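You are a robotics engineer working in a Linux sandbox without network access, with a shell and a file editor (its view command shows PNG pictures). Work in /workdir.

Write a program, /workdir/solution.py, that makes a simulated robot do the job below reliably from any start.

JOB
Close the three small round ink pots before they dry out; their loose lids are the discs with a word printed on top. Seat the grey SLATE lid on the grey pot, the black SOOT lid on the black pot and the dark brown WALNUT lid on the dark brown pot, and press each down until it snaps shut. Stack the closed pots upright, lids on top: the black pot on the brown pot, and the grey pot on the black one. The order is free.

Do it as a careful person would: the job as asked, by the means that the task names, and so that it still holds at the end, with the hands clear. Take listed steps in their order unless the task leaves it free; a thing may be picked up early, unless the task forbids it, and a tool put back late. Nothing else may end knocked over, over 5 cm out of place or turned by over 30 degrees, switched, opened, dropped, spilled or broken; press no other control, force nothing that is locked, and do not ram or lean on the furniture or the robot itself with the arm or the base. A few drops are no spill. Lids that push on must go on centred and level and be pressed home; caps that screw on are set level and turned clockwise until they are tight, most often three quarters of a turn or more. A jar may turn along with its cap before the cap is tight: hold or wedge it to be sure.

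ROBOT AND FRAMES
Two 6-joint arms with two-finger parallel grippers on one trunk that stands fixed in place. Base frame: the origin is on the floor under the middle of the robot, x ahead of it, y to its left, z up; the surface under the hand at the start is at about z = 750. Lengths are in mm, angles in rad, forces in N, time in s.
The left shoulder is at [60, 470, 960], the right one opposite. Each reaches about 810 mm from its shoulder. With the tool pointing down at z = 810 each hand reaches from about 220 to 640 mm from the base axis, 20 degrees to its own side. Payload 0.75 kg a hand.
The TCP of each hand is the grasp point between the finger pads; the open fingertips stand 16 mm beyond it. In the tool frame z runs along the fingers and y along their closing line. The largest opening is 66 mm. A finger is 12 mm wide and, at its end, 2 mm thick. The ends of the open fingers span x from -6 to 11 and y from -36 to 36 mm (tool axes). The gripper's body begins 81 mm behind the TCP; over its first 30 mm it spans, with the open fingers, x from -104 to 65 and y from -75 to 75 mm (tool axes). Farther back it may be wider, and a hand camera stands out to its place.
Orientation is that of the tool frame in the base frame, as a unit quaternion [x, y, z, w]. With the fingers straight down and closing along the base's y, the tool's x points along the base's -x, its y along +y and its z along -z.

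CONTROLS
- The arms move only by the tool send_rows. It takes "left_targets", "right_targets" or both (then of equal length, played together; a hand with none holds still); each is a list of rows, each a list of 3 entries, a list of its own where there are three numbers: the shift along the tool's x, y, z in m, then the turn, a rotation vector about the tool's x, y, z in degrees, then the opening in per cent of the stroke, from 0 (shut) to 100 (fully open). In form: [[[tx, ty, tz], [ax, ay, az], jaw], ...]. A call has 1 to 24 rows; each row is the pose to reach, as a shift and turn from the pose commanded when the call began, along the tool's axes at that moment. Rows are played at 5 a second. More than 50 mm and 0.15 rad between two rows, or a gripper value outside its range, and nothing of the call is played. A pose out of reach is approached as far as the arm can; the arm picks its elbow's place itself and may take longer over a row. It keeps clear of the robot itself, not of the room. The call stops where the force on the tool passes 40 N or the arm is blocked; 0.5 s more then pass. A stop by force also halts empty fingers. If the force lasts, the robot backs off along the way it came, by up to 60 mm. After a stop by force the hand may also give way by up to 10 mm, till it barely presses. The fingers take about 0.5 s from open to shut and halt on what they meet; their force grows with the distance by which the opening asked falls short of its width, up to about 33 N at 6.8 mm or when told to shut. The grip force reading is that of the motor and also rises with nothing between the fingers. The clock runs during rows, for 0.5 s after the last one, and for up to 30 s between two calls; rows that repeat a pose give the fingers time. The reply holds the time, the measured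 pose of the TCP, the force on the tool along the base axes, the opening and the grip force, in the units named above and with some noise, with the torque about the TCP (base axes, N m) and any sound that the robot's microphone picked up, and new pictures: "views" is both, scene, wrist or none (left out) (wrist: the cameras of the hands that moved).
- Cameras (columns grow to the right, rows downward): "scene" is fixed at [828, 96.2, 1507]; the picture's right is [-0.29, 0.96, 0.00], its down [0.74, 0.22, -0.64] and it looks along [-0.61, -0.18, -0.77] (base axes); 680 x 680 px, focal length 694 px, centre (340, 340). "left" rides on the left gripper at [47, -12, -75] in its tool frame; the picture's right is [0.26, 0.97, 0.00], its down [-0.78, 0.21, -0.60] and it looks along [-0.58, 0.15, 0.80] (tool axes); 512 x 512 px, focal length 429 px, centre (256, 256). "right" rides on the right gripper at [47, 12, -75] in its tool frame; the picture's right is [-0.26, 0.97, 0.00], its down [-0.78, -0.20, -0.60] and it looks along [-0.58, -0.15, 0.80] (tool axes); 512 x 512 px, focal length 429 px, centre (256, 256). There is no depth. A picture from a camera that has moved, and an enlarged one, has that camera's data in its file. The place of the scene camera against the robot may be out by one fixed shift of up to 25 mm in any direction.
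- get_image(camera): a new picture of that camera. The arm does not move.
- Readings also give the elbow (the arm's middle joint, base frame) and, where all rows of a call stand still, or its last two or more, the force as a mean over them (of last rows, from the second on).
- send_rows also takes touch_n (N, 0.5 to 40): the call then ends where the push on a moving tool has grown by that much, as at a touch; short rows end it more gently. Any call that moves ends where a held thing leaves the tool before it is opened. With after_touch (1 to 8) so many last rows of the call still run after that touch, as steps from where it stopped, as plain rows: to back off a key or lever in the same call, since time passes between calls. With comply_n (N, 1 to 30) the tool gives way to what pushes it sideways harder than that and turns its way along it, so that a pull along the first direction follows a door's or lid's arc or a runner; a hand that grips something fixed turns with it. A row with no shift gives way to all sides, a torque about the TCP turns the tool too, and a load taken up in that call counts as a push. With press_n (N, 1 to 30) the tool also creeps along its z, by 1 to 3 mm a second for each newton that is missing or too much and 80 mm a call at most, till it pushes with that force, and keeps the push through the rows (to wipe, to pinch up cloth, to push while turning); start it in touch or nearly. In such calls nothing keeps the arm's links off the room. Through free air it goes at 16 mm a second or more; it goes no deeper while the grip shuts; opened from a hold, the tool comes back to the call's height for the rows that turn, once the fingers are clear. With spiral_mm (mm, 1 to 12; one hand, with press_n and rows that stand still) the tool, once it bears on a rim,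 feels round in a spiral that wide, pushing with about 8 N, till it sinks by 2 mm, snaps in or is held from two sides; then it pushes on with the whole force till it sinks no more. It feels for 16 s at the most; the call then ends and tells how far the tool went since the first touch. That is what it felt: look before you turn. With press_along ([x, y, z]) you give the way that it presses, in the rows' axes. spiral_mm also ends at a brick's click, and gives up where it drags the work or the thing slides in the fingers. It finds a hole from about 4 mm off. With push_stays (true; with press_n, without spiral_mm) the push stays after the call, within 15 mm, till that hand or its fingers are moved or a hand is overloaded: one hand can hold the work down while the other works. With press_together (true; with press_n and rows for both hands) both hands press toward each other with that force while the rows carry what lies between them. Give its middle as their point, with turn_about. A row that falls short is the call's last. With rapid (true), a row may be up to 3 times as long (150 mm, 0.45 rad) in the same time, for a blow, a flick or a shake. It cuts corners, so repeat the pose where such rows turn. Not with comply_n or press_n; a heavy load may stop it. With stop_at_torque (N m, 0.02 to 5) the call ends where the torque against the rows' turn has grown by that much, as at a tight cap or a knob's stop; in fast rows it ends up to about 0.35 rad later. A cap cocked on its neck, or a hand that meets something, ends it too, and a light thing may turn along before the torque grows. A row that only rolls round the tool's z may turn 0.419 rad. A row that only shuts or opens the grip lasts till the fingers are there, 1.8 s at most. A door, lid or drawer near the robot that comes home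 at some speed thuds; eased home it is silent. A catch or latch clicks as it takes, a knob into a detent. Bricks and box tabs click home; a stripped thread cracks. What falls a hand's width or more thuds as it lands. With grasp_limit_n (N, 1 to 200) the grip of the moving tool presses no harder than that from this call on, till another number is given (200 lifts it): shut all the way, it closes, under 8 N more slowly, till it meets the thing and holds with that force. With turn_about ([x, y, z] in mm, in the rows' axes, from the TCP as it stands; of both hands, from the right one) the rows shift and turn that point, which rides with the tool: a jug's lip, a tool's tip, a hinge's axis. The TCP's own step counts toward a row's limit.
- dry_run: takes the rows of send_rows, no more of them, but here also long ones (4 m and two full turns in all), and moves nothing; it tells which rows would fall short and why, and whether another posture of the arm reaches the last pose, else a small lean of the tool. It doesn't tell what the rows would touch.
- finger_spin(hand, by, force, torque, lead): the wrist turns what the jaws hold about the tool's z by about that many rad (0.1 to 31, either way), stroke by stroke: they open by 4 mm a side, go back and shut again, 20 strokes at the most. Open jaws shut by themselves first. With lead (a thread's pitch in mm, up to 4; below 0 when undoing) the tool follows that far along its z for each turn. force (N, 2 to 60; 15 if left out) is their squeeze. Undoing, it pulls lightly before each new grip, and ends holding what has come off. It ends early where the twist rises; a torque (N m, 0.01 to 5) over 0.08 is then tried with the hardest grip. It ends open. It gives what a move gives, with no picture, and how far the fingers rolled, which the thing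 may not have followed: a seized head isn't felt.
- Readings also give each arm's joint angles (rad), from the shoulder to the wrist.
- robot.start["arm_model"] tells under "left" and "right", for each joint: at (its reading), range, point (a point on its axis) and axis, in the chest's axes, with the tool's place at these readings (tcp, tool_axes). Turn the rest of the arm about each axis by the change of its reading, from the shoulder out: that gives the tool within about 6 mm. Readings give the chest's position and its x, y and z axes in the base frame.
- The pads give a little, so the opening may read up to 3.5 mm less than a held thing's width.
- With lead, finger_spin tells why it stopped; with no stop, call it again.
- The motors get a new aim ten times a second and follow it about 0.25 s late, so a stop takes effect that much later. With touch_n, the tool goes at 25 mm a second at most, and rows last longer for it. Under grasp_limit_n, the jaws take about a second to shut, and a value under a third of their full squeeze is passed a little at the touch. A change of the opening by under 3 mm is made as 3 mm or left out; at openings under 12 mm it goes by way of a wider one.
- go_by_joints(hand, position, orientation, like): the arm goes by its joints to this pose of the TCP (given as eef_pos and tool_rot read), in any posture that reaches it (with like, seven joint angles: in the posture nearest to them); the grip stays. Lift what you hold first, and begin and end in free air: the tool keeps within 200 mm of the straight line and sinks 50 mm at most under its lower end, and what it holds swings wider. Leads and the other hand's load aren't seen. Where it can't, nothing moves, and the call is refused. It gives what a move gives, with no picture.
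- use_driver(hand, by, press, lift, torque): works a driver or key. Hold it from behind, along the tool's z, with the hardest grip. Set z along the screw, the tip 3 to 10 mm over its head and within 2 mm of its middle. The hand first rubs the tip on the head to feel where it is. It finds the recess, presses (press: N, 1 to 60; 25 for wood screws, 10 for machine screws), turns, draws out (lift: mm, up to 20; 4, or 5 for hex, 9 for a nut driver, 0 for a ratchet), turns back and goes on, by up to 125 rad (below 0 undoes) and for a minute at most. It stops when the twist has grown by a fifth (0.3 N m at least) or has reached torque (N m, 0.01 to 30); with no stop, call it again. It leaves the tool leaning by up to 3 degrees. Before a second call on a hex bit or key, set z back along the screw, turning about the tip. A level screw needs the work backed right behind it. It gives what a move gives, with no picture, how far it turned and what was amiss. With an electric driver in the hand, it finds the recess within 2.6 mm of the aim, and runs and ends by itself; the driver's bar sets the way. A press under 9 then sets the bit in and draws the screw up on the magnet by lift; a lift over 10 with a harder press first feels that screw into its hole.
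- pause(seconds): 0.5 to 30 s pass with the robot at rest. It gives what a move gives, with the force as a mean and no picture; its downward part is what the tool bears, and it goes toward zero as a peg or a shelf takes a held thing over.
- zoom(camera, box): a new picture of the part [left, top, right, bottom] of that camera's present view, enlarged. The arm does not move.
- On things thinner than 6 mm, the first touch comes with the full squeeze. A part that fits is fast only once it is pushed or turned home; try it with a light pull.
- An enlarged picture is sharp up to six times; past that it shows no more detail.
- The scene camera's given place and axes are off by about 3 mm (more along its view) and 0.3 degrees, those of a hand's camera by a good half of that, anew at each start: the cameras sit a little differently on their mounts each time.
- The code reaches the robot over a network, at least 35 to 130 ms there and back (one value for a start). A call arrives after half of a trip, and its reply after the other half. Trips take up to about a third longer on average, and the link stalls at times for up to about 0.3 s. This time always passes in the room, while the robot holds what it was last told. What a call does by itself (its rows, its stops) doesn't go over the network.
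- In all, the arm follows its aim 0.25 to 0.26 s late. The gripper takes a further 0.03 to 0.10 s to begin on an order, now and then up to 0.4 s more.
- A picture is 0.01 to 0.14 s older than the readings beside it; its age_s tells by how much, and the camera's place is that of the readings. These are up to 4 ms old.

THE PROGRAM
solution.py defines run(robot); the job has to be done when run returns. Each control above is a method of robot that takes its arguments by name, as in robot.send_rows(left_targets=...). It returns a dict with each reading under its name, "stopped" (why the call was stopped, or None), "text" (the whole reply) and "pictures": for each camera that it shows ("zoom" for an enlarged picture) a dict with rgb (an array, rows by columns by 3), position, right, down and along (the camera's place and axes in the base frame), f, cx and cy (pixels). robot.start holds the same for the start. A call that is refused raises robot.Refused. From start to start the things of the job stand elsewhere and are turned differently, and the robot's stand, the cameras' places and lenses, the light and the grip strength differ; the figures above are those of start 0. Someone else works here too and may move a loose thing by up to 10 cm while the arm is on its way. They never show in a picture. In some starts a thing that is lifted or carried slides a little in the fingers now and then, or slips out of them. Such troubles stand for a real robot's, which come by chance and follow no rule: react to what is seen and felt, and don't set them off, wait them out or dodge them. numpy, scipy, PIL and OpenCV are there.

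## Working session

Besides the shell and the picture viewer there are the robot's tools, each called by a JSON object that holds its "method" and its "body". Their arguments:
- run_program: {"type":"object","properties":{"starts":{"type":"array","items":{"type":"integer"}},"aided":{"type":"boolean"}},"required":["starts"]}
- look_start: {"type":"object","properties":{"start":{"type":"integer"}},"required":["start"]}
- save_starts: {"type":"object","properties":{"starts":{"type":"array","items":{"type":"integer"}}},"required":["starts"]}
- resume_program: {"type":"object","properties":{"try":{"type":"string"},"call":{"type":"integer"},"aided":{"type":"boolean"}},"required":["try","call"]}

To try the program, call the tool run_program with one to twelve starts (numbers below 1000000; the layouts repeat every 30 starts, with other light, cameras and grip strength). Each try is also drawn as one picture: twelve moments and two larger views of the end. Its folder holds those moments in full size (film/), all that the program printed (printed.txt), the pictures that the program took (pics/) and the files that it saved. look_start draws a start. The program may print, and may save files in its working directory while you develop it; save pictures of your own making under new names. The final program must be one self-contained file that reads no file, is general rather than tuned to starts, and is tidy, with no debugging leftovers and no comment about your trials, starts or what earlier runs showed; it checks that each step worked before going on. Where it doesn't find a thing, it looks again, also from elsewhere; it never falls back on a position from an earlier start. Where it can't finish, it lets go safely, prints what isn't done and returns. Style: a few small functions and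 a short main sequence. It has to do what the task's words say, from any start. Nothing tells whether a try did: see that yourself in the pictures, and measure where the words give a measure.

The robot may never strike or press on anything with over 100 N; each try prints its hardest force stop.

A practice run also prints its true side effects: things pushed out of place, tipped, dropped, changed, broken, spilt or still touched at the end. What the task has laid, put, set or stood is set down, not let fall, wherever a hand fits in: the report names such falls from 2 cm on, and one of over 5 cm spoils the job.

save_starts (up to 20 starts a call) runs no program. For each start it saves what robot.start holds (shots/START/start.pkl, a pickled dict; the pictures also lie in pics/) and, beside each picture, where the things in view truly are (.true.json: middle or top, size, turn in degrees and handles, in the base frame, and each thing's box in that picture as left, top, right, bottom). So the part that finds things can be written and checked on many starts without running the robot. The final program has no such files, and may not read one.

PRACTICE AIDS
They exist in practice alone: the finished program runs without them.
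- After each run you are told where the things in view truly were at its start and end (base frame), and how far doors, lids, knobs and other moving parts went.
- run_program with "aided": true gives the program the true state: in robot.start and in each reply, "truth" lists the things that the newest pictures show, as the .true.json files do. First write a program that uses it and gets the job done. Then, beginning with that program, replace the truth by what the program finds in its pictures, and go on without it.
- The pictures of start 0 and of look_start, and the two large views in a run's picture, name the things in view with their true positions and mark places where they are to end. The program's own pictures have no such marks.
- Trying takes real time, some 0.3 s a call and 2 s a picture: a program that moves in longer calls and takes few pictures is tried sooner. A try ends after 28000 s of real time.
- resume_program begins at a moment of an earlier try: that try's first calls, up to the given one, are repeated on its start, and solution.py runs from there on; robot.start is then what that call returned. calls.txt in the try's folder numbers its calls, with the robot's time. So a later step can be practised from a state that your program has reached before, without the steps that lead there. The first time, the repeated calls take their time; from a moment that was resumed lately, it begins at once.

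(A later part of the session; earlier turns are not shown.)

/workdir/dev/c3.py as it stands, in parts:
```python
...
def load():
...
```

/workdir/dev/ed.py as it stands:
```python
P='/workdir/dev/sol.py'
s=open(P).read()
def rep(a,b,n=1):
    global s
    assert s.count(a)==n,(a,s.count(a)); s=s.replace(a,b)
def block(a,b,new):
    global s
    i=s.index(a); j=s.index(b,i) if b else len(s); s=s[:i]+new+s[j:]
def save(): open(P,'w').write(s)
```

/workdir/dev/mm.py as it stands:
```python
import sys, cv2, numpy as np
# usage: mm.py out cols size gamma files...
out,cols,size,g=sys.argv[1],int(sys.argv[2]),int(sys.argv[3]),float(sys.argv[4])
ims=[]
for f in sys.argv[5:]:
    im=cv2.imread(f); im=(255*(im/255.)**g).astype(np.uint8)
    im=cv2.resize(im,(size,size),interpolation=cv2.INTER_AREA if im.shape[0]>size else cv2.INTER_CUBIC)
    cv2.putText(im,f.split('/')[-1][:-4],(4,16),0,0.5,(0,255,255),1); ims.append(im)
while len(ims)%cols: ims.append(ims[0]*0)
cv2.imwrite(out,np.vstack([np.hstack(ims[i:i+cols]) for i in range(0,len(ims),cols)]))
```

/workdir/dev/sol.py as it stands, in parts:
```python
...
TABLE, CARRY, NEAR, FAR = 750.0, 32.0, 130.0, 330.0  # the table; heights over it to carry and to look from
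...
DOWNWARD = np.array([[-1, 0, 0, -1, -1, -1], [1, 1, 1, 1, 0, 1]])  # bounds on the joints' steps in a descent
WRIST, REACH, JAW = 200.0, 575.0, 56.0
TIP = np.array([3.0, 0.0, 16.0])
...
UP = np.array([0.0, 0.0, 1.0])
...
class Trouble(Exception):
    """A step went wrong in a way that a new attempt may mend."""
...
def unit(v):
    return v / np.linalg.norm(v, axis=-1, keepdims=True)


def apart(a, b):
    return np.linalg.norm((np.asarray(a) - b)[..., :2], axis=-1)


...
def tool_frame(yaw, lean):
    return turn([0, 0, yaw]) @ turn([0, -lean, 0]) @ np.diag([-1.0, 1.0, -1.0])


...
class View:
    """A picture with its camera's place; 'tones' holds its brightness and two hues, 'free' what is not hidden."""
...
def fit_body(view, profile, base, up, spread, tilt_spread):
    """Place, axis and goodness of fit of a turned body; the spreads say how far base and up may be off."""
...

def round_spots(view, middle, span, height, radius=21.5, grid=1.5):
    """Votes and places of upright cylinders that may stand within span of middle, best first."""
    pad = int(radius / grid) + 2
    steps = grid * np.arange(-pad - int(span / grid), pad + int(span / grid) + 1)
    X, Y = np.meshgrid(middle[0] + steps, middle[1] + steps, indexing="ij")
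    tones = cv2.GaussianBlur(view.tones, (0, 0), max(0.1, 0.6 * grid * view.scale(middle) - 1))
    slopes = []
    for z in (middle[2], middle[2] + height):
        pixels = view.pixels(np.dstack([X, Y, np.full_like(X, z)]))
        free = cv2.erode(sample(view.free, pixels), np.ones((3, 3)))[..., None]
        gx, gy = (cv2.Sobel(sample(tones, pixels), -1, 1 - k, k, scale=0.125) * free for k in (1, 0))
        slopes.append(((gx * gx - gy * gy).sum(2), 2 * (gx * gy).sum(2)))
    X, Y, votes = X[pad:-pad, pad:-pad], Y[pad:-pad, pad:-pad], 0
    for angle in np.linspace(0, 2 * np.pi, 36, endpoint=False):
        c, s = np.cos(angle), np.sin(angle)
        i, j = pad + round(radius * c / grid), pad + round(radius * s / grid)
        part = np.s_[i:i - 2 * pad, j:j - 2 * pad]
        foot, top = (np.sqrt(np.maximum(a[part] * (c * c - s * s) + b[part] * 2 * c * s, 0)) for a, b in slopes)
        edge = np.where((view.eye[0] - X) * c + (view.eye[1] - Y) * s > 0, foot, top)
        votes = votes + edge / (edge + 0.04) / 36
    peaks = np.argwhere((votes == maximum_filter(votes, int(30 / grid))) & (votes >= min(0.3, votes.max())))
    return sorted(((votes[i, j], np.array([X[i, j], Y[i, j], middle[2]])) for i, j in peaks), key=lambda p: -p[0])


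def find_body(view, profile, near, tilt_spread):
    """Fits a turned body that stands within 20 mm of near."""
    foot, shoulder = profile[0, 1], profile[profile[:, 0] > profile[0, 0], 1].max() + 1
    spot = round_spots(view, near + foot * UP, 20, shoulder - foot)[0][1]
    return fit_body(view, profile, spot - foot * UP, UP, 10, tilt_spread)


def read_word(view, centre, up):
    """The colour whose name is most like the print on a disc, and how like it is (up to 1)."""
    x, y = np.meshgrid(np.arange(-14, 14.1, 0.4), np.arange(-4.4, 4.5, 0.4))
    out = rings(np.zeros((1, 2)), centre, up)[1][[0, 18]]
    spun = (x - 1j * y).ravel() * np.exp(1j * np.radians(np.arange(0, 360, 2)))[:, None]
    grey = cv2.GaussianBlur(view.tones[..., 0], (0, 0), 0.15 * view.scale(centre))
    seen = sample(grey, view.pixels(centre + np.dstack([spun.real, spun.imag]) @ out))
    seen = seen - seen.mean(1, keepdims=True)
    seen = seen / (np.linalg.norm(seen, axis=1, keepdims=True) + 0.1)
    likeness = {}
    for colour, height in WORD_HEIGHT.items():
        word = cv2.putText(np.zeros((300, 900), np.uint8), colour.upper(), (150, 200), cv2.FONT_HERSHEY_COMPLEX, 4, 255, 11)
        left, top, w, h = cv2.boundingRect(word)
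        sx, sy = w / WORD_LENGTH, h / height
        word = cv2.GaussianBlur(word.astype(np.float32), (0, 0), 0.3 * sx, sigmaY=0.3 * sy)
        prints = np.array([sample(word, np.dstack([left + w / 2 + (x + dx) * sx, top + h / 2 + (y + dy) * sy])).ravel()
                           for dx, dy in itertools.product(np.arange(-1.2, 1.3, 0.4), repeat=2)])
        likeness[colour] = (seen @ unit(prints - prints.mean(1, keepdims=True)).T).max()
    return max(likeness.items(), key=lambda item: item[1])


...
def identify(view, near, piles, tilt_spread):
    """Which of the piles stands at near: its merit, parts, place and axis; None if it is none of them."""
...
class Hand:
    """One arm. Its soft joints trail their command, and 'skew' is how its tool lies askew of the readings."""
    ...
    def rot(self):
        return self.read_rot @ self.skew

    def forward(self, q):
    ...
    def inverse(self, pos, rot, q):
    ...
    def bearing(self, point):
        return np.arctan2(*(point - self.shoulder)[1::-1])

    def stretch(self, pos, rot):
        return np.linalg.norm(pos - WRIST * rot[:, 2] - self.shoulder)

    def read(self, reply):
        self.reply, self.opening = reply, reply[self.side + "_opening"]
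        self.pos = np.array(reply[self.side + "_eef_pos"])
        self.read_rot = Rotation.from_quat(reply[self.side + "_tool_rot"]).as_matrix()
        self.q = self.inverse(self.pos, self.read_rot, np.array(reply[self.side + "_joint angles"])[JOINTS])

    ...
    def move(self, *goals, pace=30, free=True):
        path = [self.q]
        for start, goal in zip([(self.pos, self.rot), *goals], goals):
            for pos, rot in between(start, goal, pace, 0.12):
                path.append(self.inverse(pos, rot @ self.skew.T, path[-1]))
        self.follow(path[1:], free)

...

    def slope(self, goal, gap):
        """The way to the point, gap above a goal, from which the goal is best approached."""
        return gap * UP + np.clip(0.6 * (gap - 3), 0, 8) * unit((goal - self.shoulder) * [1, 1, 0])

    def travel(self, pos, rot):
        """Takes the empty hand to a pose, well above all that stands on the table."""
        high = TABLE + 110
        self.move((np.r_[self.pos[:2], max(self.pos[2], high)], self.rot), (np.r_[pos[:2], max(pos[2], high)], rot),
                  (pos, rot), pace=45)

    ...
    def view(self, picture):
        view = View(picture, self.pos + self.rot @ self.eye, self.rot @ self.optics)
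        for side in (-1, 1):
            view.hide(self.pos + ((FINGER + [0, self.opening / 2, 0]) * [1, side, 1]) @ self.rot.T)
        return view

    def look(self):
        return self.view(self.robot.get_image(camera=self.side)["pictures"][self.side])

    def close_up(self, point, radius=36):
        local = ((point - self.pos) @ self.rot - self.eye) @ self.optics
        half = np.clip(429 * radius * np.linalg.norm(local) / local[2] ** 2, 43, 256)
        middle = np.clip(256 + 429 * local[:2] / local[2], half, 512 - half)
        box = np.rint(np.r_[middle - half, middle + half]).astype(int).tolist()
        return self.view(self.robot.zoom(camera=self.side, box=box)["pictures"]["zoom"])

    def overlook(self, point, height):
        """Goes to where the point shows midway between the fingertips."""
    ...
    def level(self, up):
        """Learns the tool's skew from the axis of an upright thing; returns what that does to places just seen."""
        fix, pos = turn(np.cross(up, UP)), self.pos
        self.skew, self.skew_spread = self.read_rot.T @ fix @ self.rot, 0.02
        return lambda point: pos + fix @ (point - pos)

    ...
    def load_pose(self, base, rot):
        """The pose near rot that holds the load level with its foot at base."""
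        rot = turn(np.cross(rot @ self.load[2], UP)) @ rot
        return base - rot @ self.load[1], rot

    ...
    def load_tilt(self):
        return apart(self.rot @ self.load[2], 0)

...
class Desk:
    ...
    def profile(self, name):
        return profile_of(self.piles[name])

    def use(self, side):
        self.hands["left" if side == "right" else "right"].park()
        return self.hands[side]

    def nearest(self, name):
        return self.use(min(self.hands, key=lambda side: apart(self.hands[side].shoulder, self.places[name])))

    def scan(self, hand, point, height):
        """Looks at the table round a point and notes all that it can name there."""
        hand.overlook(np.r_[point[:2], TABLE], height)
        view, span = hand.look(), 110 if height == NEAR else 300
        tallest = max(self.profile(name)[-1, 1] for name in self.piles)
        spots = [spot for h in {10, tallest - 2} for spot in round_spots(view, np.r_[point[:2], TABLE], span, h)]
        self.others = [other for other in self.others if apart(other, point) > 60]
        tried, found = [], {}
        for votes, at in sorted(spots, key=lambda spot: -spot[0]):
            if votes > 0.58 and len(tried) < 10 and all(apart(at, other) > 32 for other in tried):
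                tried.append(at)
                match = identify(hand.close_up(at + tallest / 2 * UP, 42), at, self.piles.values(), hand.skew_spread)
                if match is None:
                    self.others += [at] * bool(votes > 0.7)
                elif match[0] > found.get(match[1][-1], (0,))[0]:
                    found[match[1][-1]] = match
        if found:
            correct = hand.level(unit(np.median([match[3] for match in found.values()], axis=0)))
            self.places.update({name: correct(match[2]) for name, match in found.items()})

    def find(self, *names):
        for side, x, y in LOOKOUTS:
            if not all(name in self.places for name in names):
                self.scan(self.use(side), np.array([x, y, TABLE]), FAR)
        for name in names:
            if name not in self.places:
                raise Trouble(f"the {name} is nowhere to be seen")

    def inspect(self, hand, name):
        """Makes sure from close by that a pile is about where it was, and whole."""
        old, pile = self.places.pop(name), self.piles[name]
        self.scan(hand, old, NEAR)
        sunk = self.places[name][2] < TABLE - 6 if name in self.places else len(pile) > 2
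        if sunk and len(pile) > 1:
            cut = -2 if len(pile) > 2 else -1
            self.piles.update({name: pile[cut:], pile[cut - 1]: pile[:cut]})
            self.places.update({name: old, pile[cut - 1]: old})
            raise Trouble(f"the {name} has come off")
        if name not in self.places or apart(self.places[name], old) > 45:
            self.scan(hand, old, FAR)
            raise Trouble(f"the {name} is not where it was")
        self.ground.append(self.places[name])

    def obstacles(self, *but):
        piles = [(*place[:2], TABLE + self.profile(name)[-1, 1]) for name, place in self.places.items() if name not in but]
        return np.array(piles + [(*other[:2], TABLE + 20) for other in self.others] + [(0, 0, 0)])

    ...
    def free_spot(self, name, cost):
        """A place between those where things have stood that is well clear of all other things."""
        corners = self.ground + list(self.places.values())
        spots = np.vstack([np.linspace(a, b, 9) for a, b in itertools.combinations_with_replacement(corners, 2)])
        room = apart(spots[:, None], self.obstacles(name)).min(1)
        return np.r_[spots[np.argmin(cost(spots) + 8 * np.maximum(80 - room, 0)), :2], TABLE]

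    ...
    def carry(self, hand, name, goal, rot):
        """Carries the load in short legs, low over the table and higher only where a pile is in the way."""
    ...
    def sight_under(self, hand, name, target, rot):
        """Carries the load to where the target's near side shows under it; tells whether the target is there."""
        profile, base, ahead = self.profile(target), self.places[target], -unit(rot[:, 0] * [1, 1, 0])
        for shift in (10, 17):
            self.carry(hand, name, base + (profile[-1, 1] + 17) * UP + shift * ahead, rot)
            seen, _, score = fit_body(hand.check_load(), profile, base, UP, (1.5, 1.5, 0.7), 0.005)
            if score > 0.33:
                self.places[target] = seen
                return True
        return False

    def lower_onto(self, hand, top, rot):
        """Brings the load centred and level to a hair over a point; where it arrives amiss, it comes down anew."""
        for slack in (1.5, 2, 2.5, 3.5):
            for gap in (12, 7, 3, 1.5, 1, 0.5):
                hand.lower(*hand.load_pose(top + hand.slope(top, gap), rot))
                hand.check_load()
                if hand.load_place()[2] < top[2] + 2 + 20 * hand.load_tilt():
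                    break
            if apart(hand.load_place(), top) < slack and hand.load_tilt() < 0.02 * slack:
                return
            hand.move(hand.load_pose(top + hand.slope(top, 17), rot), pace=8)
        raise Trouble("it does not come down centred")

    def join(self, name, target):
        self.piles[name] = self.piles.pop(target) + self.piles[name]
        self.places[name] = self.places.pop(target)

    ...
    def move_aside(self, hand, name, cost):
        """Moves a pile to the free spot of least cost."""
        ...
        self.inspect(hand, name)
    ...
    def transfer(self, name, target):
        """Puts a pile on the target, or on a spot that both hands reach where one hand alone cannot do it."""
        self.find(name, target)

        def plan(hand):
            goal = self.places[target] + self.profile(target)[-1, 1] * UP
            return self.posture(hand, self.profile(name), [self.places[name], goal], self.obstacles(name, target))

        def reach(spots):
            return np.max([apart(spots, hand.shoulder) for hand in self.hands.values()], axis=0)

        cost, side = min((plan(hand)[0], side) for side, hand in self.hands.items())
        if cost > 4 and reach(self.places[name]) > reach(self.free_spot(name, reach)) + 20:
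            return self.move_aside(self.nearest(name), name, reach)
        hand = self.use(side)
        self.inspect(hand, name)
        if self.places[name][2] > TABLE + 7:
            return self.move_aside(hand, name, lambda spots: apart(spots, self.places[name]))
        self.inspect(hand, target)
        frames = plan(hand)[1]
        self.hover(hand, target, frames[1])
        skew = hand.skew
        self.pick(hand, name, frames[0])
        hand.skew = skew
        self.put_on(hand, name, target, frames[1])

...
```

```bash
cd /workdir; grep -n "TROUBLE\|=====\|MOVED\|TEXT\|PUT_ON\|MOVE_AS" runs/023_start28/log.txt | cut -c1-150 | head -70
```

```text
2:   0.0 #0 =====TRANSFER walnut lid walnut pot
23:  26.5 #14 MOVED walnut ink pot [509.0, -18.0, 758.0] [559.0, 34.0, 758.0]
26:  26.5 #15 TROUBLE in sight : it is not where it was
28:  26.5 #15 =====TRANSFER walnut lid walnut pot
49:  39.8 #30 TROUBLE in inspect : the walnut pot is not where it was
51:  39.8 #30 =====TRANSFER walnut lid walnut pot
69:  66.4 #40 TROUBLE in sight : it is not where it was
71:  66.4 #40 =====TRANSFER walnut lid walnut pot
103:  91.9 #61 PUT_ON left walnut lid walnut pot
145: 123.1 #89 TEXT ['heard: snap'] None
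150: 126.2 #92 TROUBLE in sight : it is not where it was
152: 126.2 #92 =====TRANSFER soot lid soot pot
185: 154.0 #114 PUT_ON right soot lid soot pot
231: 190.0 #144 TEXT ['heard: snap'] None
237: 193.4 #147 =====TRANSFER slate lid slate pot
272: 220.3 #171 PUT_ON right slate lid slate pot
296: 237.6 #186 TEXT ['heard: snap'] None
302: 241.6 #189 =====TRANSFER soot lid walnut lid
306: 241.6 #189 MOVE_ASIDE right soot lid
344: 276.7 #217 =====TRANSFER soot lid walnut lid
379: 305.6 #241 PUT_ON left soot lid walnut lid
395: 318.1 #251 TEXT ['heard: pop'] None
399: 319.9 #253 TEXT ['heard: snap'] None
405: 323.0 #256 =====TRANSFER slate lid soot lid
410: 327.3 #257 MOVE_ASIDE right slate lid
451: 367.2 #288 =====TRANSFER slate lid soot lid
465: 378.0 #296 TROUBLE in inspect : the soot lid has come off
467: 378.0 #296 =====TRANSFER soot lid walnut lid
482: 384.7 #306 TROUBLE in inspect : the soot lid is not where it was
484: 384.7 #306 =====TRANSFER soot lid walnut lid
499: 397.7 #316 TROUBLE in inspect : the soot lid is not where it was
501: 397.7 #316 =====TRANSFER soot lid walnut lid
516: 409.9 #326 TROUBLE in inspect : the soot lid is not where it was
518: 409.9 #326 =====TRANSFER soot lid walnut lid
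527: 417.0 #330 MOVE_ASIDE left soot lid
539: 425.8 #337 TROUBLE in sight : it is not where it was
541: 425.8 #337 =====TRANSFER soot lid walnut lid
549: 428.8 #340 MOVE_ASIDE left soot lid
562: 438.1 #348 TROUBLE in sight : it is not where it was
564: 438.1 #348 =====TRANSFER soot lid walnut lid
579: 444.9 #358 TROUBLE in inspect : the soot lid is not where it was
581: 444.9 #358 =====TRANSFER soot lid walnut lid
597: 457.7 #369 TROUBLE in inspect : the soot lid is not where it was
599: 457.7 #369 =====TRANSFER soot lid walnut lid
617: 473.3 #382 TROUBLE in inspect : the soot lid is not where it was
619: 473.3 #382 =====TRANSFER soot lid walnut lid
634: 487.1 #392 TROUBLE in inspect : the soot lid is not where it was
636: 487.1 #392 =====TRANSFER soot lid walnut lid
644: 494.4 #395 MOVE_ASIDE left soot lid
656: 502.9 #405 TROUBLE in inspect : the soot lid is not where it was
658: 502.9 #405 =====TRANSFER soot lid walnut lid
674: 513.6 #416 TROUBLE in inspect : the soot lid is not where it was
676: 513.6 #416 =====TRANSFER soot lid walnut lid
685: 521.4 #420 MOVE_ASIDE left soot lid
700: 531.1 #433 TROUBLE in inspect : the soot lid is not where it was
702: 531.1 #433 =====TRANSFER soot lid walnut lid
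711: 539.6 #437 MOVE_ASIDE left soot lid
723: 550.2 #444 TROUBLE in sight : it is not where it was
725: 550.2 #444 =====TRANSFER soot lid walnut lid
733: 553.6 #447 MOVE_ASIDE left soot lid
745: 562.2 #454 TROUBLE in sight : it is not where it was
```

View /workdir/runs/023_start28/film.png

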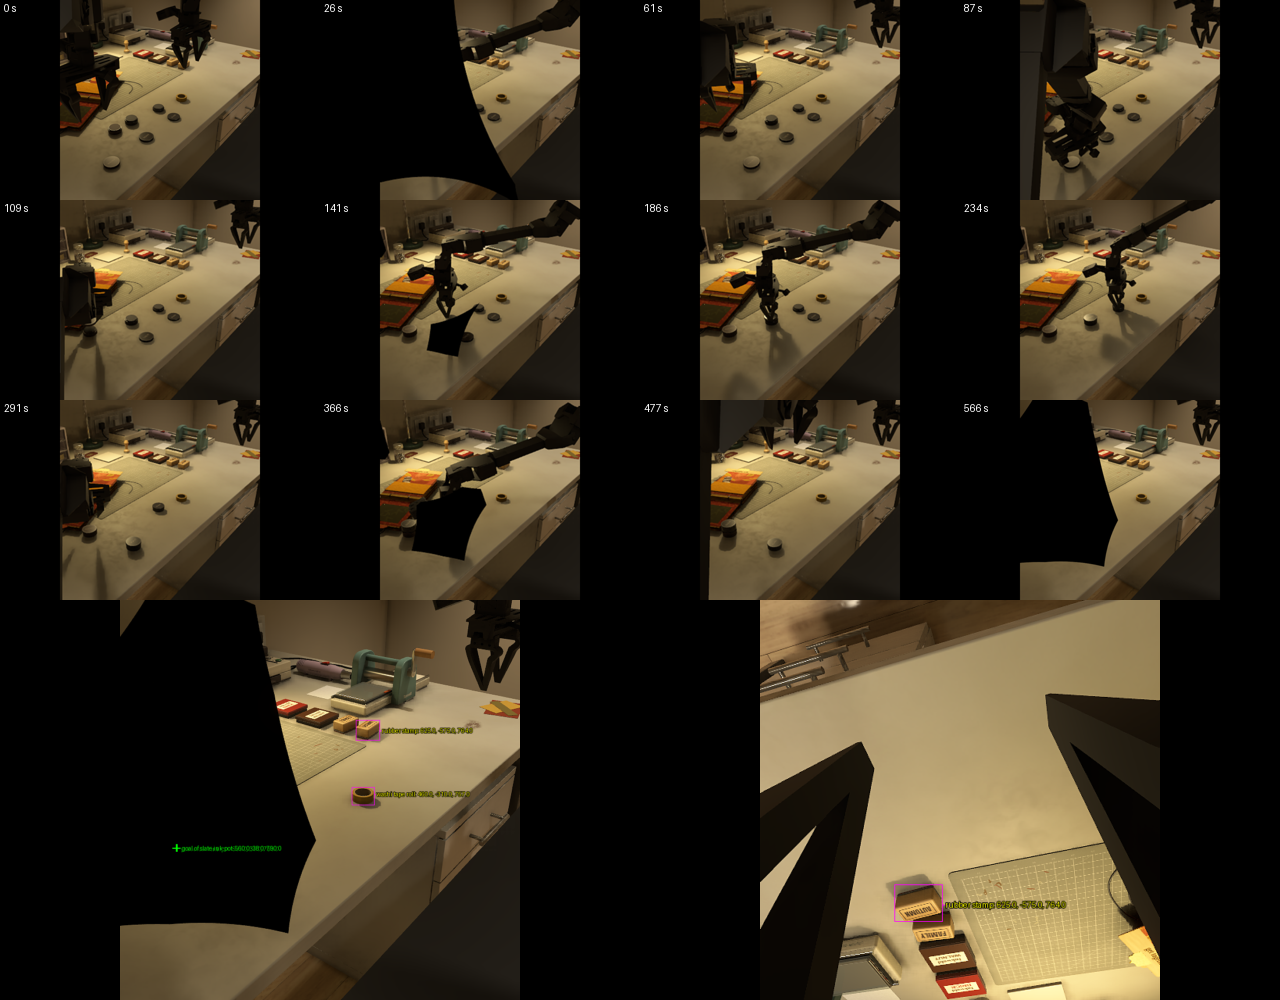

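```bash
cd /workdir; sed -n '51,70p;103,151p' runs/023_start28/log.txt | grep -v "check_load\|  load" | cut -c1-210; echo; sed -n '451,484p' runs/023_start28/log.txt | cut -c1-200; cd runs/023_start28; python3 ../../dev/mm.py /tmp/m.png 4 300 1.0 f040_sight.jpg f092_sight.jpg f256_sight.jpg f29[3-6]_id.jpg f337_sight.jpg
```

```text
  39.8 #30 =====TRANSFER walnut lid walnut pot
  39.8 #30 FIND walnut lid walnut pot
  39.8 #30  posture left cost 2.75 lean 25.21 swing [-40.   0.] rho [525. 665.]
  39.8 #30  posture right cost 6.93 lean 38.96 swing [-40.   0.] rho [659. 712.]
  54.0 #31   move right [ 300. -430.  980.] err [-0.2  2.  -2.1] q5 1.33 F [-0.  2.  6.] open 66.10
  54.0 #31 INSPECT left walnut lid
  54.0 #31 SCAN left [416.   84.8 749.4] 130.00
  57.0 #32   move left [362.4 118.7 896. ] err [ 3.4 -0.1  0.7] q5 1.22 F [-10.  13.  -2.] open 66.10
  57.0 #34    id [411.5  84.8 750. ] ['walnut lid'] [413.   83.9 753.9] [-0.7  0.5] merit 1.44 ([410.0, 90.0], [750.0, 757.0], 0)
  57.0 #34 INSPECT left walnut pot
  57.0 #34 SCAN left [562.5  34.2 750.9] 130.00
  60.8 #35   move left [487.6  76.  896.2] err [-1.7 -2.2  4.2] q5 1.34 F [-20.  18.  -4.] open 66.10
  60.8 #37    id [565.5  31.2 750. ] ['walnut pot'] [563.9  32.3 753.7] [-0.5 -0. ] merit 0.52 ([561.0, 36.0], [750.0, 766.0], 0)
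  60.8 #38    id [616.5 -57.3 750. ] none
  60.8 #38  posture left cost 3.09 lean 25.21 swing [-40.   0.] rho [521. 667.]
  60.8 #38 HOVER left walnut pot
  66.4 #39   move left [566.3  28.9 806.5] err [0.4 1.3 5.7] q5 0.89 F [ 5. -5.  5.] open 66.10
  66.4 #40    fit sight h16 [573.1  24.7 752.9] d [-1.4  1.4 -0.1] tilt [-0.6  0.5] score 0.29
  66.4 #40 TROUBLE in sight : it is not where it was
  66.4 #40 FREE_HANDS
  91.9 #61 PUT_ON left walnut lid walnut pot
  91.9 #61 SIGHT_UNDER left walnut lid walnut pot
  91.9 #61 CARRY left walnut lid [568.4  25.3 786.7]
  93.8 #62   move left [435.1  74.5 800.9] err [-0.2  0.8  1.1] q5 0.58 F [-10.  11.   4.] open 42.60 ([441.0, 79.0], [780.0, 789.0], 2) ([561.0, 36.0], [750.0, 766.0], 0)
  95.4 #63   move left [467.7  62.9 800.9] err [-0.6 -2.2  0.5] q5 0.59 F [-14.  14.   2.] open 42.60 ([472.0, 64.0], [779.0, 787.0], 1) ([561.0, 36.0], [750.0, 766.0], 0)
  97.0 #64   move left [500.3  51.2 800.9] err [0.2 0.1 0.7] q5 0.63 F [-15.  14.   3.] open 42.60 ([504.0, 54.0], [779.0, 786.0], 1) ([561.0, 36.0], [750.0, 766.0], 0)
  98.6 #65   move left [533.   39.4 800.9] err [-0.2 -0.5  0.3] q5 0.71 F [-18.  17.   3.] open 42.60 ([536.0, 41.0], [778.0, 786.0], 1) ([561.0, 36.0], [750.0, 766.0], 0)
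 100.4 #66   move left [565.7  27.7 805.5] err [ 1.8 -1.3  1.2] q5 0.87 F [-24.  18.   2.] open 42.60 ([570.0, 27.0], [783.0, 791.0], 1) ([561.0, 36.0], [750.0, 766.0], 0)
 100.4 #67    fit sight_under h16 [560.8  32.1 754.1] d [-0.1  0.2  0. ] tilt [-0.   0.2] score 0.67
 102.4 #68   lower left [562.2  30.8 800.6] err [ 1.9 -1.  -2.9] rot [ 0.4  0.7 -0.2] F [ 1. -3.  2.] ([566.0, 31.0], [774.0, 782.0], 1) ([561.0, 36.0], [750.0, 766.0], 0)
 104.0 #70   lower left [560.   32.8 795.5] err [ 1.7 -1.3 -0.6] rot [ 0.7  1.3 -0.1] F [ 3. -3.  3.] ([564.0, 33.0], [771.0, 779.0], 2) ([561.0, 36.0], [750.0, 766.0], 0)
 105.6 #72   lower left [558.2  34.4 791.5] err [ 1.1 -1.2 -0.9] rot [ 1.3  1.7 -0.1] F [-8.  7.  3.] ([561.0, 35.0], [767.0, 776.0], 2) ([561.0, 36.0], [750.0, 766.0], 0)
 107.7 #74   move left [564.2  29.1 805.5] err [ 1.3  0.1 -3.1] q5 0.88 F [-1.  2. -8.] open 42.60 ([568.0, 30.0], [779.0, 787.0], 1) ([561.0, 36.0], [750.0, 766.0], 0)
 109.1 #75   lower left [562.3  30.8 800.5] err [ 3.7 -2.5  4.7] rot [ 0.1 -0.  -0.1] F [ 20. -16.  -5.] ([568.0, 29.0], [782.0, 789.0], 0) ([561.0, 36.0], [750.0, 766.0], 0)
 110.8 #77   lower left [559.9  32.8 795.6] err [ 0.6 -0.9  0.9] rot [ 0.8  0.9 -0.1] F [ 25. -20.  -5.] ([563.0, 33.0], [773.0, 781.0], 1) ([561.0, 36.0], [750.0, 766.0], 0)
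 112.5 #79   lower left [558.1  34.4 791.6] err [-0.6  0.  -0.2] rot [ 1.1  1.1 -0.1] F [ 20. -17.  -5.] ([560.0, 36.0], [767.0, 776.0], 2) ([561.0, 36.0], [750.0, 766.0], 0)
 114.2 #81   lower left [558.2  34.3 790. ] err [-0.2 -0.4  2.3] rot [ 1.   1.  -0.1] F [ 4. -4. -5.] ([560.0, 35.0], [768.0, 777.0], 2) ([561.0, 36.0], [750.0, 766.0], 0)
 116.0 #83   lower left [558.2  34.3 789.5] err [ 1.3 -2.7  2.6] rot [0.1 0.3 0. ] F [ 21. -18.  -3.] ([562.0, 33.0], [769.0, 777.0], 1) ([561.0, 36.0], [750.0, 766.0], 0)
 117.7 #85   lower left [558.2  34.4 789. ] err [ 0.7 -1.6  1. ] rot [ 0.4  0.5 -0.1] F [10. -9. -5.] ([561.0, 34.0], [767.0, 774.0], 1) ([561.0, 36.0], [750.0, 766.0], 0)
 119.4 #87   lower left [558.2  34.3 785.5] err [ 0.3 -0.7  2.4] rot [0.2 0.3 0. ] F [ 22. -20.  -3.] ([561.0, 35.0], [764.0, 772.0], 1) ([561.0, 36.0], [750.0, 766.0], 0)
 123.1 #89 TEXT ['heard: snap'] None
 123.1 #89   press [559.9  33.9 767.1] F [ 7. -7. -3.] ([560.0, 37.0], [762.0, 770.0], 0) ([560.0, 37.0], [751.0, 768.0], 0)
 124.7 #90   grip 56.00 55.40 0.00
 126.2 #91   move left [558.2  36.2 822.8] err [-0.4  0.7 -6.7] q5 0.87 F [-3.  2. -8.] open 55.40 ([560.0, 38.0], [761.0, 768.0], 0) ([560.0, 38.0], [750.0, 766.0], 0)
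 126.2 #92    fit sight h18 [570.   27.2 747.7] d [ 4.5  1.8 -6.4] tilt [0.2 1.6] score 0.36
 126.2 #92 TROUBLE in sight : it is not where it was
 126.2 #92 FREE_HANDS

 367.2 #288 =====TRANSFER slate lid soot lid
 367.2 #288 FIND slate lid soot lid
 367.2 #288  posture left cost 2.27 lean 25.21 swing [0. 0.] rho [588. 664.]
 367.2 #288  posture right cost 7.31 lean 38.96 swing [70.  0.] rho [586. 711.]
 371.2 #289   move right [ 300. -430.  980.] err [1.  1.2 1.1] q5 1.32 F [12.  3.  2.] open 56.30
 371.2 #289 INSPECT left slate lid
 371.2 #289 SCAN left [411.   -1.  751.7] 130.00
 374.4 #290   move left [361.2  38.3 896. ] err [ 2.   2.6 -1.1] q5 1.31 F [-11.  18.  -2.] open 56.00
 374.4 #292    id [415.5  -8.5 750. ] ['slate pot', 'slate lid'] [409.4  -2.8 753.1] [ 0.2 -0.2] merit 1.33 ([409.0, 2.0], [759.0, 766.0], 0)
 374.4 #293    id [388.5  12.5 750. ] ['slate pot', 'slate lid'] [409.3  -2.6 753. ] [ 0.2 -0.3] merit 1.35 ([409.0, 2.0], [759.0, 766.0], 0)
 374.4 #293 INSPECT left soot lid
 374.4 #293 SCAN left [560.9  34.9 753.7] 130.00
 378.0 #294   move left [486.   76.7 896.2] err [-1.  -2.6  0.2] q5 1.31 F [-20.  18.  -2.] open 56.00
 378.0 #296    id [589.4  21.4 750. ] none
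 378.0 #296 TROUBLE in inspect : the soot lid has come off
 378.0 #296 FREE_HANDS
 378.0 #296 =====TRANSFER soot lid walnut lid
 378.0 #296 FIND soot lid walnut lid
 378.0 #296  posture left cost 2.20 lean 25.21 swing [0. 0.] rho [664. 664.]
 378.0 #296  posture right cost 6.88 lean 41.25 swing [-10. -10.] rho [711. 711.]
 378.0 #296 INSPECT left soot lid
 378.0 #296 SCAN left [560.9  34.9 753.7] 130.00
 380.5 #297   move left [486.   76.7 896.2] err [ 0.1 -1.   0.6] q5 1.33 F [-12.   9.  -0.] open 56.00
 380.5 #299    id [589.4  21.4 750. ] none
 380.5 #299 SCAN left [560.9  34.9 753.7] 330.00
 384.7 #300   move left [ 312.    53.1 1096.3] err [0.2 0.6 0. ] q5 1.68 F [ 1.  1. -8.] open 56.00
 384.7 #302    id [407.9  -5.6 750. ] ['slate pot', 'slate lid'] [405.1  -3.3 751.7] [1.3 0.1] merit 1.32 ([409.0, 2.0], [759.0, 766.0], 0)
 384.7 #303    id [ 859.4 -176.6  750. ] none
 384.7 #304    id [556.4  34.9 750. ] ['soot pot', 'soot lid'] [557.   35.8 765.1] [1.1 0.3] merit 1.48 ([560.0, 38.0], [780.0, 787.0], 0)
 384.7 #305    id [514.4  78.4 750. ] none
 384.7 #306    id [700.4 -95.6 750. ] none
 384.7 #306 TROUBLE in inspect : the soot lid is not where it was
 384.7 #306 FREE_HANDS
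 384.7 #306 =====TRANSFER soot lid walnut lid
```

View /tmp/m.png

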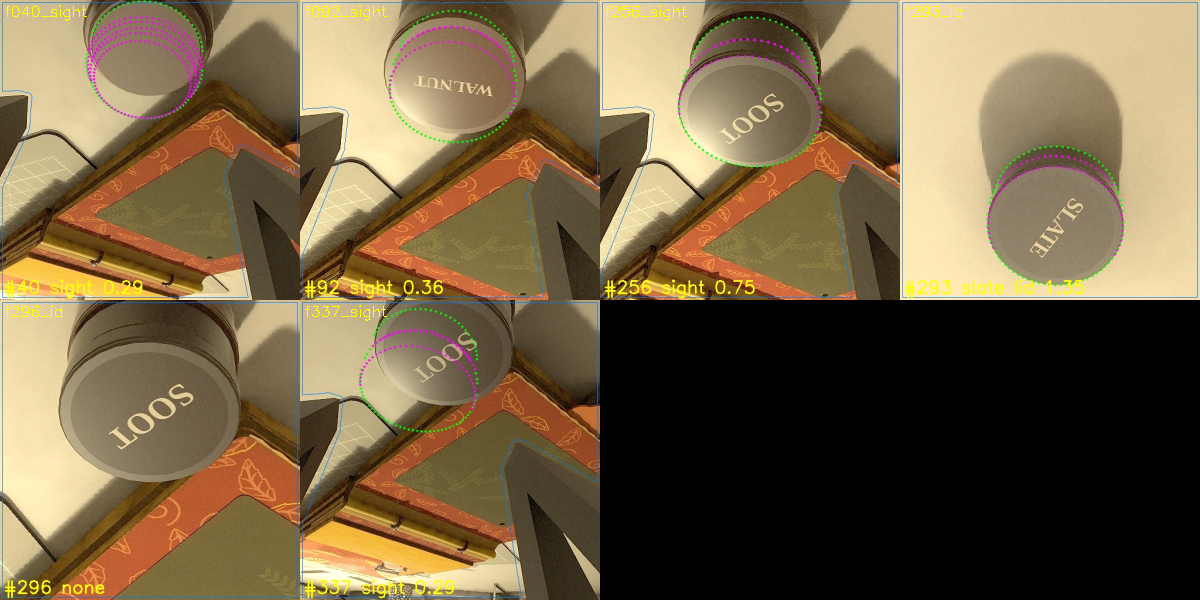

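```bash
cd /workdir; sed -n '379,404p' runs/023_start28/log.txt | grep -v "  load" | cut -c1-200; sed -n '186,231p' runs/023_start28/log.txt | grep "lower\|move" | tail -16| cut -c1-190
```

```text
 305.6 #241 PUT_ON left soot lid walnut lid
 305.6 #241 SIGHT_UNDER left soot lid walnut lid
 305.6 #241 CARRY left soot lid [567.8  26.9 789. ]
 307.7 #242   move left [447.9  10.3 808.8] err [1.2 0.2 3.1] q5 0.62 F [-14.  14.   1.] open 42.90 ([452.0, 11.0], [793.0, 801.0], 1) ([560.0, 38.0], [761.0, 768.0], 0)
 309.3 #243   move left [486.8  16.8 808.8] err [ 0.5  0.1 -0.2] q5 0.70 F [-16.  16.   2.] open 42.90 ([490.0, 17.0], [790.0, 798.0], 1) ([560.0, 38.0], [761.0, 768.0], 0)
 310.9 #244   move left [525.7  23.3 808.8] err [-0.9 -1.1  0.3] q5 0.78 F [-19.  17.   2.] open 42.90 ([528.0, 23.0], [791.0, 798.0], 1) ([560.0, 38.0], [761.0, 768.0], 0)
 312.9 #245   move left [564.5  29.7 815.9] err [ 0.7 -1.3  0.4] q5 0.93 F [-24.  20.   2.] open 42.90 ([568.0, 29.0], [798.0, 806.0], 1) ([560.0, 38.0], [761.0, 768.0], 0)
 312.9 #246    fit check_load h20 [568.4  25.7 789.5] d [-0.1  0.   0. ] tilt [ 0. -0.] score 0.82
 312.9 #246    fit sight_under h18 [560.3  33.7 753.8] d [-0.   0.2 -0.7] tilt [-0. -0.] score 0.68
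 314.7 #247   lower left [561.1  32.9 810.2] err [ 3.2 -2.5  2. ] rot [0.3 0.3 0.2] F [ 6. -7.  4.] ([567.0, 31.0], [794.0, 802.0], 1) ([560.0, 38.0], [761.0, 768.0], 0)
 314.7 #248    fit check_load h20 [567.4  27.8 785.4] d [-0.  0.  0.] tilt [ 0.3 -0.3] score 0.79
 316.4 #249   lower left [558.9  34.8 805.1] err [ 0.1 -1.8 -2. ] rot [ 0.8  1.7 -0.4] F [ 6. -6.  2.] ([562.0, 34.0], [784.0, 793.0], 2) ([560.0, 38.0], [761.0, 768.0], 0)
 316.4 #250    fit check_load h20 [561.3  30.6 776.3] d [-0.  0.  0.] tilt [ 1.8 -0.8] score 0.80
 318.1 #251 TEXT ['heard: pop'] None
 318.1 #251   lower left [557.1  36.4 801.1] err [ 1.4 -1.4 -2.6] rot [1.1 1.7 0. ] F [-6.  4.  2.] ([561.0, 36.0], [779.0, 789.0], 2) ([560.0, 38.0], [760.0, 768.0], 1)
 318.1 #252    fit check_load h20 [561.   32.7 771.7] d [ 0.1 -0.1  0. ] tilt [ 1.3 -0.8] score 0.76
 319.9 #253 TEXT ['heard: snap'] None
 319.9 #253   lower left [557.2  36.3 798.1] err [0.6 0.2 0.4] rot [1.3 1.5 0. ] F [-10.   9.   3.] ([561.0, 38.0], [780.0, 789.0], 2) ([560.0, 39.0], [760.0, 768.0], 1)
 321.4 #254   grip 56.00 56.00 0.00
 323.0 #255   move left [557.8  37.6 833.3] err [-1.4  2.8 -7.5] q5 1.00 F [-2.  2. -8.] open 56.00 ([560.0, 38.0], [780.0, 787.0], 0) ([560.0, 39.0], [760.0, 768.0], 0)
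 323.0 #256    fit sight h38 [561.4  34.5 753.8] d [-0.3  0.   0. ] tilt [-0.4  0.4] score 0.75
 323.0 #256 FREE_HANDS
 155.9 #115   move right [447.  -63.  798.5] err [0.2 0.4 1.8] q5 1.19 F [-18. -18.   2.] open 42.60 ([445.0, -61.0], [782.0, 790.0], 1) ([503.0, -85.0], [750.0, 768.0], 0)
 157.5 #116   move right [480.2 -71.5 798.5] err [-0.8  1.5  1.6] q5 1.29 F [-21. -18.   2.] open 42.60 ([477.0, -69.0], [782.0, 790.0], 1) ([503.0, -85.0], [750.0, 768.0], 0)
 159.3 #117   move right [513.4 -80.  801.8] err [1.5 0.9 1.2] q5 1.43 F [-25. -21.   1.] open 42.60 ([512.0, -78.0], [785.0, 793.0], 0) ([503.0, -85.0], [750.0, 768.0], 0)
 161.2 #119   lower right [510.2 -82.9 796.7] err [ 1.3  0.9 -0.4] rot [-0.9  1.1  0.1] F [-24. -20.   1.] ([509.0, -81.0], [778.0, 786.0], 1) ([503.0, -85.0], [750.0, 768.0], 0)
 162.8 #121   lower right [508.  -84.9 791.7] err [1.8 1.2 2.3] rot [-1.2  1.4  0.1] F [7. 6. 4.] ([507.0, -82.0], [776.0, 784.0], 1) ([503.0, -85.0], [750.0, 768.0], 0)
 164.4 #123   lower right [506.2 -86.4 787.7] err [1.4 0.7 0.3] rot [-1.5  1.9  0.1] F [-3. -2.  3.] ([505.0, -85.0], [769.0, 778.0], 2) ([503.0, -85.0], [750.0, 768.0], 0)
 166.2 #125   lower right [506.2 -86.4 786.2] err [ 0.5 -0.3  0.2] rot [-1.6  2.1 -0. ] F [6. 5. 4.] ([504.0, -86.0], [768.0, 777.0], 2) ([503.0, -85.0], [750.0, 768.0], 0)
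 168.2 #127   move right [512.2 -81.2 801.7] err [-0.8 -2.4 -7.9] q5 1.40 F [12.  9. -7.] open 42.60 ([508.0, -82.0], [776.0, 784.0], 0) ([503.0, -85.0], [750.0, 768.0], 0)
 169.6 #128   lower right [510.3 -82.9 796.7] err [-0.7  1.5 -1.8] rot [-0.2  1.  -0.4] F [ 6.  4. -6.] ([507.0, -80.0], [777.0, 784.0], 1) ([503.0, -85.0], [750.0, 768.0], 0)
 171.5 #130   lower right [508.  -84.9 791.6] err [ 1.2  0.8 -0.1] rot [-0.9  0.9  0.1] F [27. 24. -6.] ([506.0, -83.0], [774.0, 781.0], 0) ([503.0, -85.0], [750.0, 768.0], 0)
 173.2 #132   lower right [506.2 -86.4 787.7] err [1.6 1.1 3.2] rot [-0.9  1.   0.3] F [24. 20. -5.] ([505.0, -84.0], [773.0, 781.0], 1) ([503.0, -85.0], [750.0, 768.0], 0)
 174.9 #134   lower right [506.1 -86.4 786.2] err [-0.   0.1  1.3] rot [-1.2  1.2 -0.2] F [26. 20. -4.] ([504.0, -85.0], [769.0, 777.0], 1) ([503.0, -85.0], [750.0, 768.0], 0)
 176.7 #136   lower right [506.2 -86.4 785.7] err [-0.1  1.   0.8] rot [-0.9  1.2  0.1] F [18. 15. -4.] ([503.0, -84.0], [769.0, 777.0], 1) ([503.0, -85.0], [750.0, 768.0], 0)
 178.6 #138   lower right [506.2 -86.4 781.7] err [0.3 1.5 2.5] rot [-0.7  0.8  0.2] F [25. 21. -2.] ([504.0, -84.0], [766.0, 774.0], 0) ([503.0, -85.0], [750.0, 768.0], 0)
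```

```bash
cd /workdir; cat > /tmp/t.py <<'E'
import sys,glob,pickle,cv2,numpy as np,re,time
sys.path.insert(0,'/workdir/dev'); import sol
from sol import *
np.set_printoptions(precision=1,suppress=True)
src=open('/workdir/dev/sol.py').read(); i=src.index('def round_spots'); j=src.index('def find_body')
def variant(a,b):
    t=src[i:j]
    for x,y in zip(a,b): assert x in t; t=t.replace(x,y)
    g=dict(sol.__dict__); exec(t,g); return g['round_spots']
V={'old':variant([],[]),'max':variant(['> 0, foot, top)'],['> 0, np.maximum(foot, top), top)']),
   'both':variant(['edge = np.where((view.eye[0] - X) * c + (view.eye[1] - Y) * s > 0, foot, top)','edge / (edge + 0.04) / 36'],['near = (view.eye[0] - X) * c + (view.eye[1] - Y) * s > 0','np.where(near, 0.7 * foot / (foot + .04) + 0.3 * top / (top + .04), top / (top + .04)) / 36'])}
cases=[]
for f in sorted(glob.glob('/workdir/runs/0[12]*/data.pkl'))[-6:]:
    for d in pickle.load(open(f,'rb')):
        if d['kind']!='sight': continue
        t=d['fit'][0]
        if d['eye'][2]-t[2]-d['prof'][-1,1]<100: continue
        if d['fit'][2]<.45:
            if '023' in f and d['call']==40: t=np.array([561,32,754.])
            elif '023' in f and d['call']==92: t=np.array([560.3,33.7,754.])
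            elif '021' in f and d['call']==226: t=np.array([516,-21.7,750.])
            else: continue
        p=dict(d['pic']); p['rgb']=cv2.imdecode(p['rgb'],1)
        v=sol.View(p,d['eye'],d['axes']); v.free=cv2.imdecode(d['free'],0)
        cases.append((f[14:25],d['call'],v,d['prof'],t))
print(len(cases)); rng=np.random.default_rng(1)
for name,rs in V.items():
    bad=[];mar=[]
    for f,c,v,prof,t in cases:
        for k in range(3):
            near=t+rng.normal(size=3)*[4,4,2]
            foot, sh = prof[0, 1], prof[prof[:, 0] > prof[0, 0], 1].max() + 1
            sp=rs(v,near+foot*UP,20,sh-foot)
            if apart(sp[0][1],t)>6: bad.append((f[:3],c))
            else: mar.append(sp[0][0])
    print(name,len(bad),sorted(set(bad)),np.percentile(mar,[1,10,50])*100)
bad=[];t0=time.time()
for f,c,v,prof,t in cases:
    near=t+rng.normal(size=3)*[3,3,2]; r=fit_body(v,prof,near,UP,10,.02)
    if apart(r[0],t)>2 or r[2]<.45: bad.append((f[:3],c,near-t,r[0]-t,round(r[2],2)))
print('direct',bad,(time.time()-t0)/len(cases))
E
python3 /tmp/t.py
```

```text
70
old 0 [] [50.7 59.2 73.8]
max 0 [] [55.9 61.2 77.8]
both 0 [] [53.3 59.6 73.2]
direct [] 0.07373989309583391
```

```bash
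cd /workdir; sed -i "s/if d\['eye'\]\[2\]-t\[2\]-d\['prof'\]\[-1,1\]<100: continue/if np.linalg.norm(d['eye']-t-d['prof'][-1,1]*UP)<112 and d['fit'][2]>.45: continue/" /tmp/t.py; python3 /tmp/t.py
```

```text
81
old 9 [('021', 193), ('023', 40), ('023', 48), ('023', 92)] [45.1 55.4 70.9]
max 7 [('021', 226), ('023', 40), ('023', 48)] [53.3 60.6 76.9]
both 3 [('023', 40), ('023', 48)] [48.1 57.5 71.2]
direct [('014', 107, array([-8.1,  1.4, -5.5]), array([-8.6,  3.3, -7.3]), np.float64(0.25)), ('016', 60, array([-6.8,  3.9,  3. ]), array([ 0.7,  0.5, -1.6]), np.float64(0.36))] 0.10002135936124826
```

```bash
cd /workdir; cat > /tmp/e.py <<'E'
import sys; sys.path.insert(0,'/workdir/dev')
from ed import *
rep('maximum_filter(votes, int(30 / grid))','maximum_filter(votes, int(14 / grid))')
block('def find_body','def read_word','''def find_body(view, profile, near, tilt_spread):
    """Fits a turned body that stands within 20 mm of near."""
    foot, shoulder = profile[0, 1], profile[profile[:, 0] > profile[0, 0], 1].max() + 1
    spots = [spot - foot * UP for _, spot in round_spots(view, near + foot * UP, 20, shoulder - foot)]
    fits = []
    for start in [spots[0], near] + spots[1:3]:
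        fits.append(fit_body(view, profile, start, UP, 10, tilt_spread))
        if fits[-1][2] > 0.5:
            break
    return max(fits, key=lambda fit: fit[2])


''')
block('    def slope(self','    def travel','''    def slope(self, goal, gap):
        """The way to the point, gap above a goal, from which the joints come down on it without turning back."""
        forearm = np.arccos(min(apart(goal, self.shoulder), REACH) / ARM)
        return gap * UP + min(0.5 * np.tan(forearm) * max(gap - 3, 0), 8) * unit((goal - self.shoulder) * [1, 1, 0])

''')
rep('WRIST, REACH, JAW = 200.0, 575.0, 56.0','ARM, WRIST, REACH, JAW = 620.0, 200.0, 575.0, 56.0')
block('    def scan(self','    def find(self','''    def scan(self, hand, point, height):
        """Looks at the table round a point and notes all that it can name there."""
        point = np.r_[point[:2], TABLE]
        hand.overlook(point, height)
        view, span = hand.look(), 110 if height == NEAR else 300
        tallest = max(self.profile(name)[-1, 1] for name in self.piles)
        spots = [spot for h in {10, tallest - 2} for spot in round_spots(view, point, span, h)]
        spots = [(0.6, point)] * (height == NEAR) + sorted(spots, key=lambda spot: -spot[0])
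        self.others = [other for other in self.others if apart(other, point) > 60]
        tried, found = [], {}
        for votes, at in spots:
            if votes > 0.58 and len(tried) < 12 and all(apart(at, other) > room for other, room in tried):
                match = identify(hand.close_up(at + tallest / 2 * UP, 42), at, self.piles.values(), hand.skew_spread)
                tried.append((match[2], 36) if match else (at, 20))
                if match is None:
                    self.others += [at] * bool(votes > 0.7)
                elif match[0] > found.get(match[1][-1], (0,))[0]:
                    found[match[1][-1]] = match
        if found:
            correct = hand.level(unit(np.median([match[3] for match in found.values()], axis=0)))
            self.places.update({name: correct(match[2]) for name, match in found.items()})
            self.others = [other for other in self.others if apart(other, list(self.places.values())).min() > 36]

''')
block('    def inspect(self','    def obstacles','''    def inspect(self, hand, name):
        """Makes sure from close by that a pile is about where it was, and whole."""
        old, pile = self.places.pop(name), self.piles[name]
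        self.scan(hand, old, NEAR)
        if name not in self.places or apart(self.places[name], old) > 45:
            self.scan(hand, old, FAR)
            if name in self.places or len(pile) < 3:
                raise Trouble(f"the {name} is not where it was")
        if len(pile) > 1 and (name not in self.places or self.places[name][2] < TABLE - 6):
            cut = -2 if len(pile) > 2 else -1
            self.piles.update({name: pile[cut:], pile[cut - 1]: pile[:cut]})
            self.places.update({name: old, pile[cut - 1]: old})
            raise Trouble(f"the {name} has come off")
        self.ground.append(self.places[name])

''')
rep('''        profile, base, ahead = self.profile(target), self.places[target], -unit(rot[:, 0] * [1, 1, 0])
        for shift in (10, 17):
            self.carry(hand, name, base + (profile[-1, 1] + 17) * UP + shift * ahead, rot)
''','''        profile, base, ahead = self.profile(target), self.places[target], -unit(rot[:, 0] * [1, 1, 0])
        for shift in (0, 9):
            self.carry(hand, name, base + profile[-1, 1] * UP + hand.slope(base, 18) + shift * ahead, rot)
''')
rep('''            for gap in (12, 7, 3, 1.5, 1, 0.5):''','''            for gap in (12, 7, 4, 2, 1, 0.5):''')
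rep('top[2] + 2 + 20 * hand.load_tilt()','top[2] + 2.5 + 20 * hand.load_tilt()')
rep('hand.move(hand.load_pose(top + hand.slope(top, 17), rot), pace=8)','hand.move(hand.load_pose(top + hand.slope(top, 20), rot), pace=8)')
block('''        if cost > 4 and reach(''','''        self.inspect(hand, target)''','''        for part in (name, target):
            stacked = len(self.piles[part]) > 2
            if cost > 4 and not stacked and reach(self.places[part]) > reach(self.free_spot(part, reach)) + 20:
                return self.move_aside(self.nearest(part), part, reach)
        hand = self.use(side)
        self.inspect(hand, name)
        if self.places[name][2] > TABLE + 7:
            if target.endswith("lid") and apart(self.places[name], self.places[target]) < 7:
                return self.join(name, target)
            return self.move_aside(hand, name, lambda spots: apart(spots, self.places[name]))
''')
save()
E
python3 /tmp/e.py; python3 - <<'E'
import re
s=open('/tmp/t.py').read()
s=s[:s.index('for name,rs in V.items():')].replace("V={","V=0 and {")+'''
bad=[];t0=time.time()
for f,c,v,prof,t in cases:
  for k in range(3):
    near=t+rng.normal(size=3)*[5,5,2]; r=find_body(v,prof,near,.02)
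    if apart(r[0],t)>2 or r[2]<.4: bad.append((f[:3],c,near-t,r[0]-t,round(r[2],2)))
print(bad,(time.time()-t0)/len(cases)/3)
'''
open('/tmp/t2.py','w').write(s)
E
python3 /tmp/t2.py; python3 - <<'E'
import sys,pickle,numpy as np
sys.path.insert(0,'/workdir/dev'); import sol
class R: start=pickle.load(open('/workdir/shots/0/start.pkl','rb'))
h=sol.Hand(R,'left')
for rho,lean in ((350,0),(450,0),(520,0),(570,0),(620,.3),(665,.44)):
    p=h.shoulder*[1,1,0]+[rho*.7071,-rho*.7071,795]; rot=sol.tool_frame(h.bearing(p),lean); q=h.inverse(p,rot,h.q); J=h.forward(q)[2]
    o=np.array([.7071,-.7071,0]); d=[J[:3,k]-J[:3,4] for k in (1,2)]
    print(rho,round(h.stretch(p,rot)),[round(float(x@o/x[2]),2) for x in d], round(np.tan(np.arccos(min(rho,575)/620)),2))
E
```

```text
81
[('023', 92, array([ 0.1,  5.6, -1.5]), array([  9. ,  -5.7, -12.4]), np.float64(0.6)), ('023', 92, array([-7.2, -8.9, -3.2]), array([  9. ,  -5.7, -12.4]), np.float64(0.6))] 0.14208219080795476
350 352 [-0.1, 1.18] 1.46
450 451 [-0.08, 0.78] 0.95
520 521 [-0.07, 0.51] 0.65
570 571 [-0.06, 0.29] 0.43
620 561 [-0.05, 0.36] 0.4
665 580 [-0.03, 0.27] 0.4
```

```bash
cd /workdir; cat > /tmp/e.py <<'E'
import sys; sys.path.insert(0,'/workdir/dev')
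from ed import *
block('    fits = []\n    for start in','def read_word','''    fits = []
    for start in [spots[0], near] + spots[1:3]:
        base, up, score = fit_body(view, profile, start, UP, 10, tilt_spread)
        fits.append((score - 0.012 * abs(base[2] - near[2]), (base, up, score)))
        if fits[-1][0] > 0.5:
            break
    return max(fits, key=lambda fit: fit[0])[1]


''')
block('        forearm = np.arccos','    def travel','''        slant = (645 - min(apart(goal, self.shoulder), REACH)) / 450
        return gap * UP + np.clip(slant * (gap - 3), 0, 8) * unit((goal - self.shoulder) * [1, 1, 0])

''')
rep('ARM, WRIST, REACH, JAW = 620.0, 200.0, 575.0, 56.0','WRIST, REACH, JAW = 200.0, 575.0, 56.0')
save()
E
python3 /tmp/e.py; python3 /tmp/t2.py
```

```text
81
[('023', 92, array([-7.2, -8.9, -3.2]), array([  9. ,  -5.7, -12.4]), np.float64(0.6))] 0.14518623587525922
```

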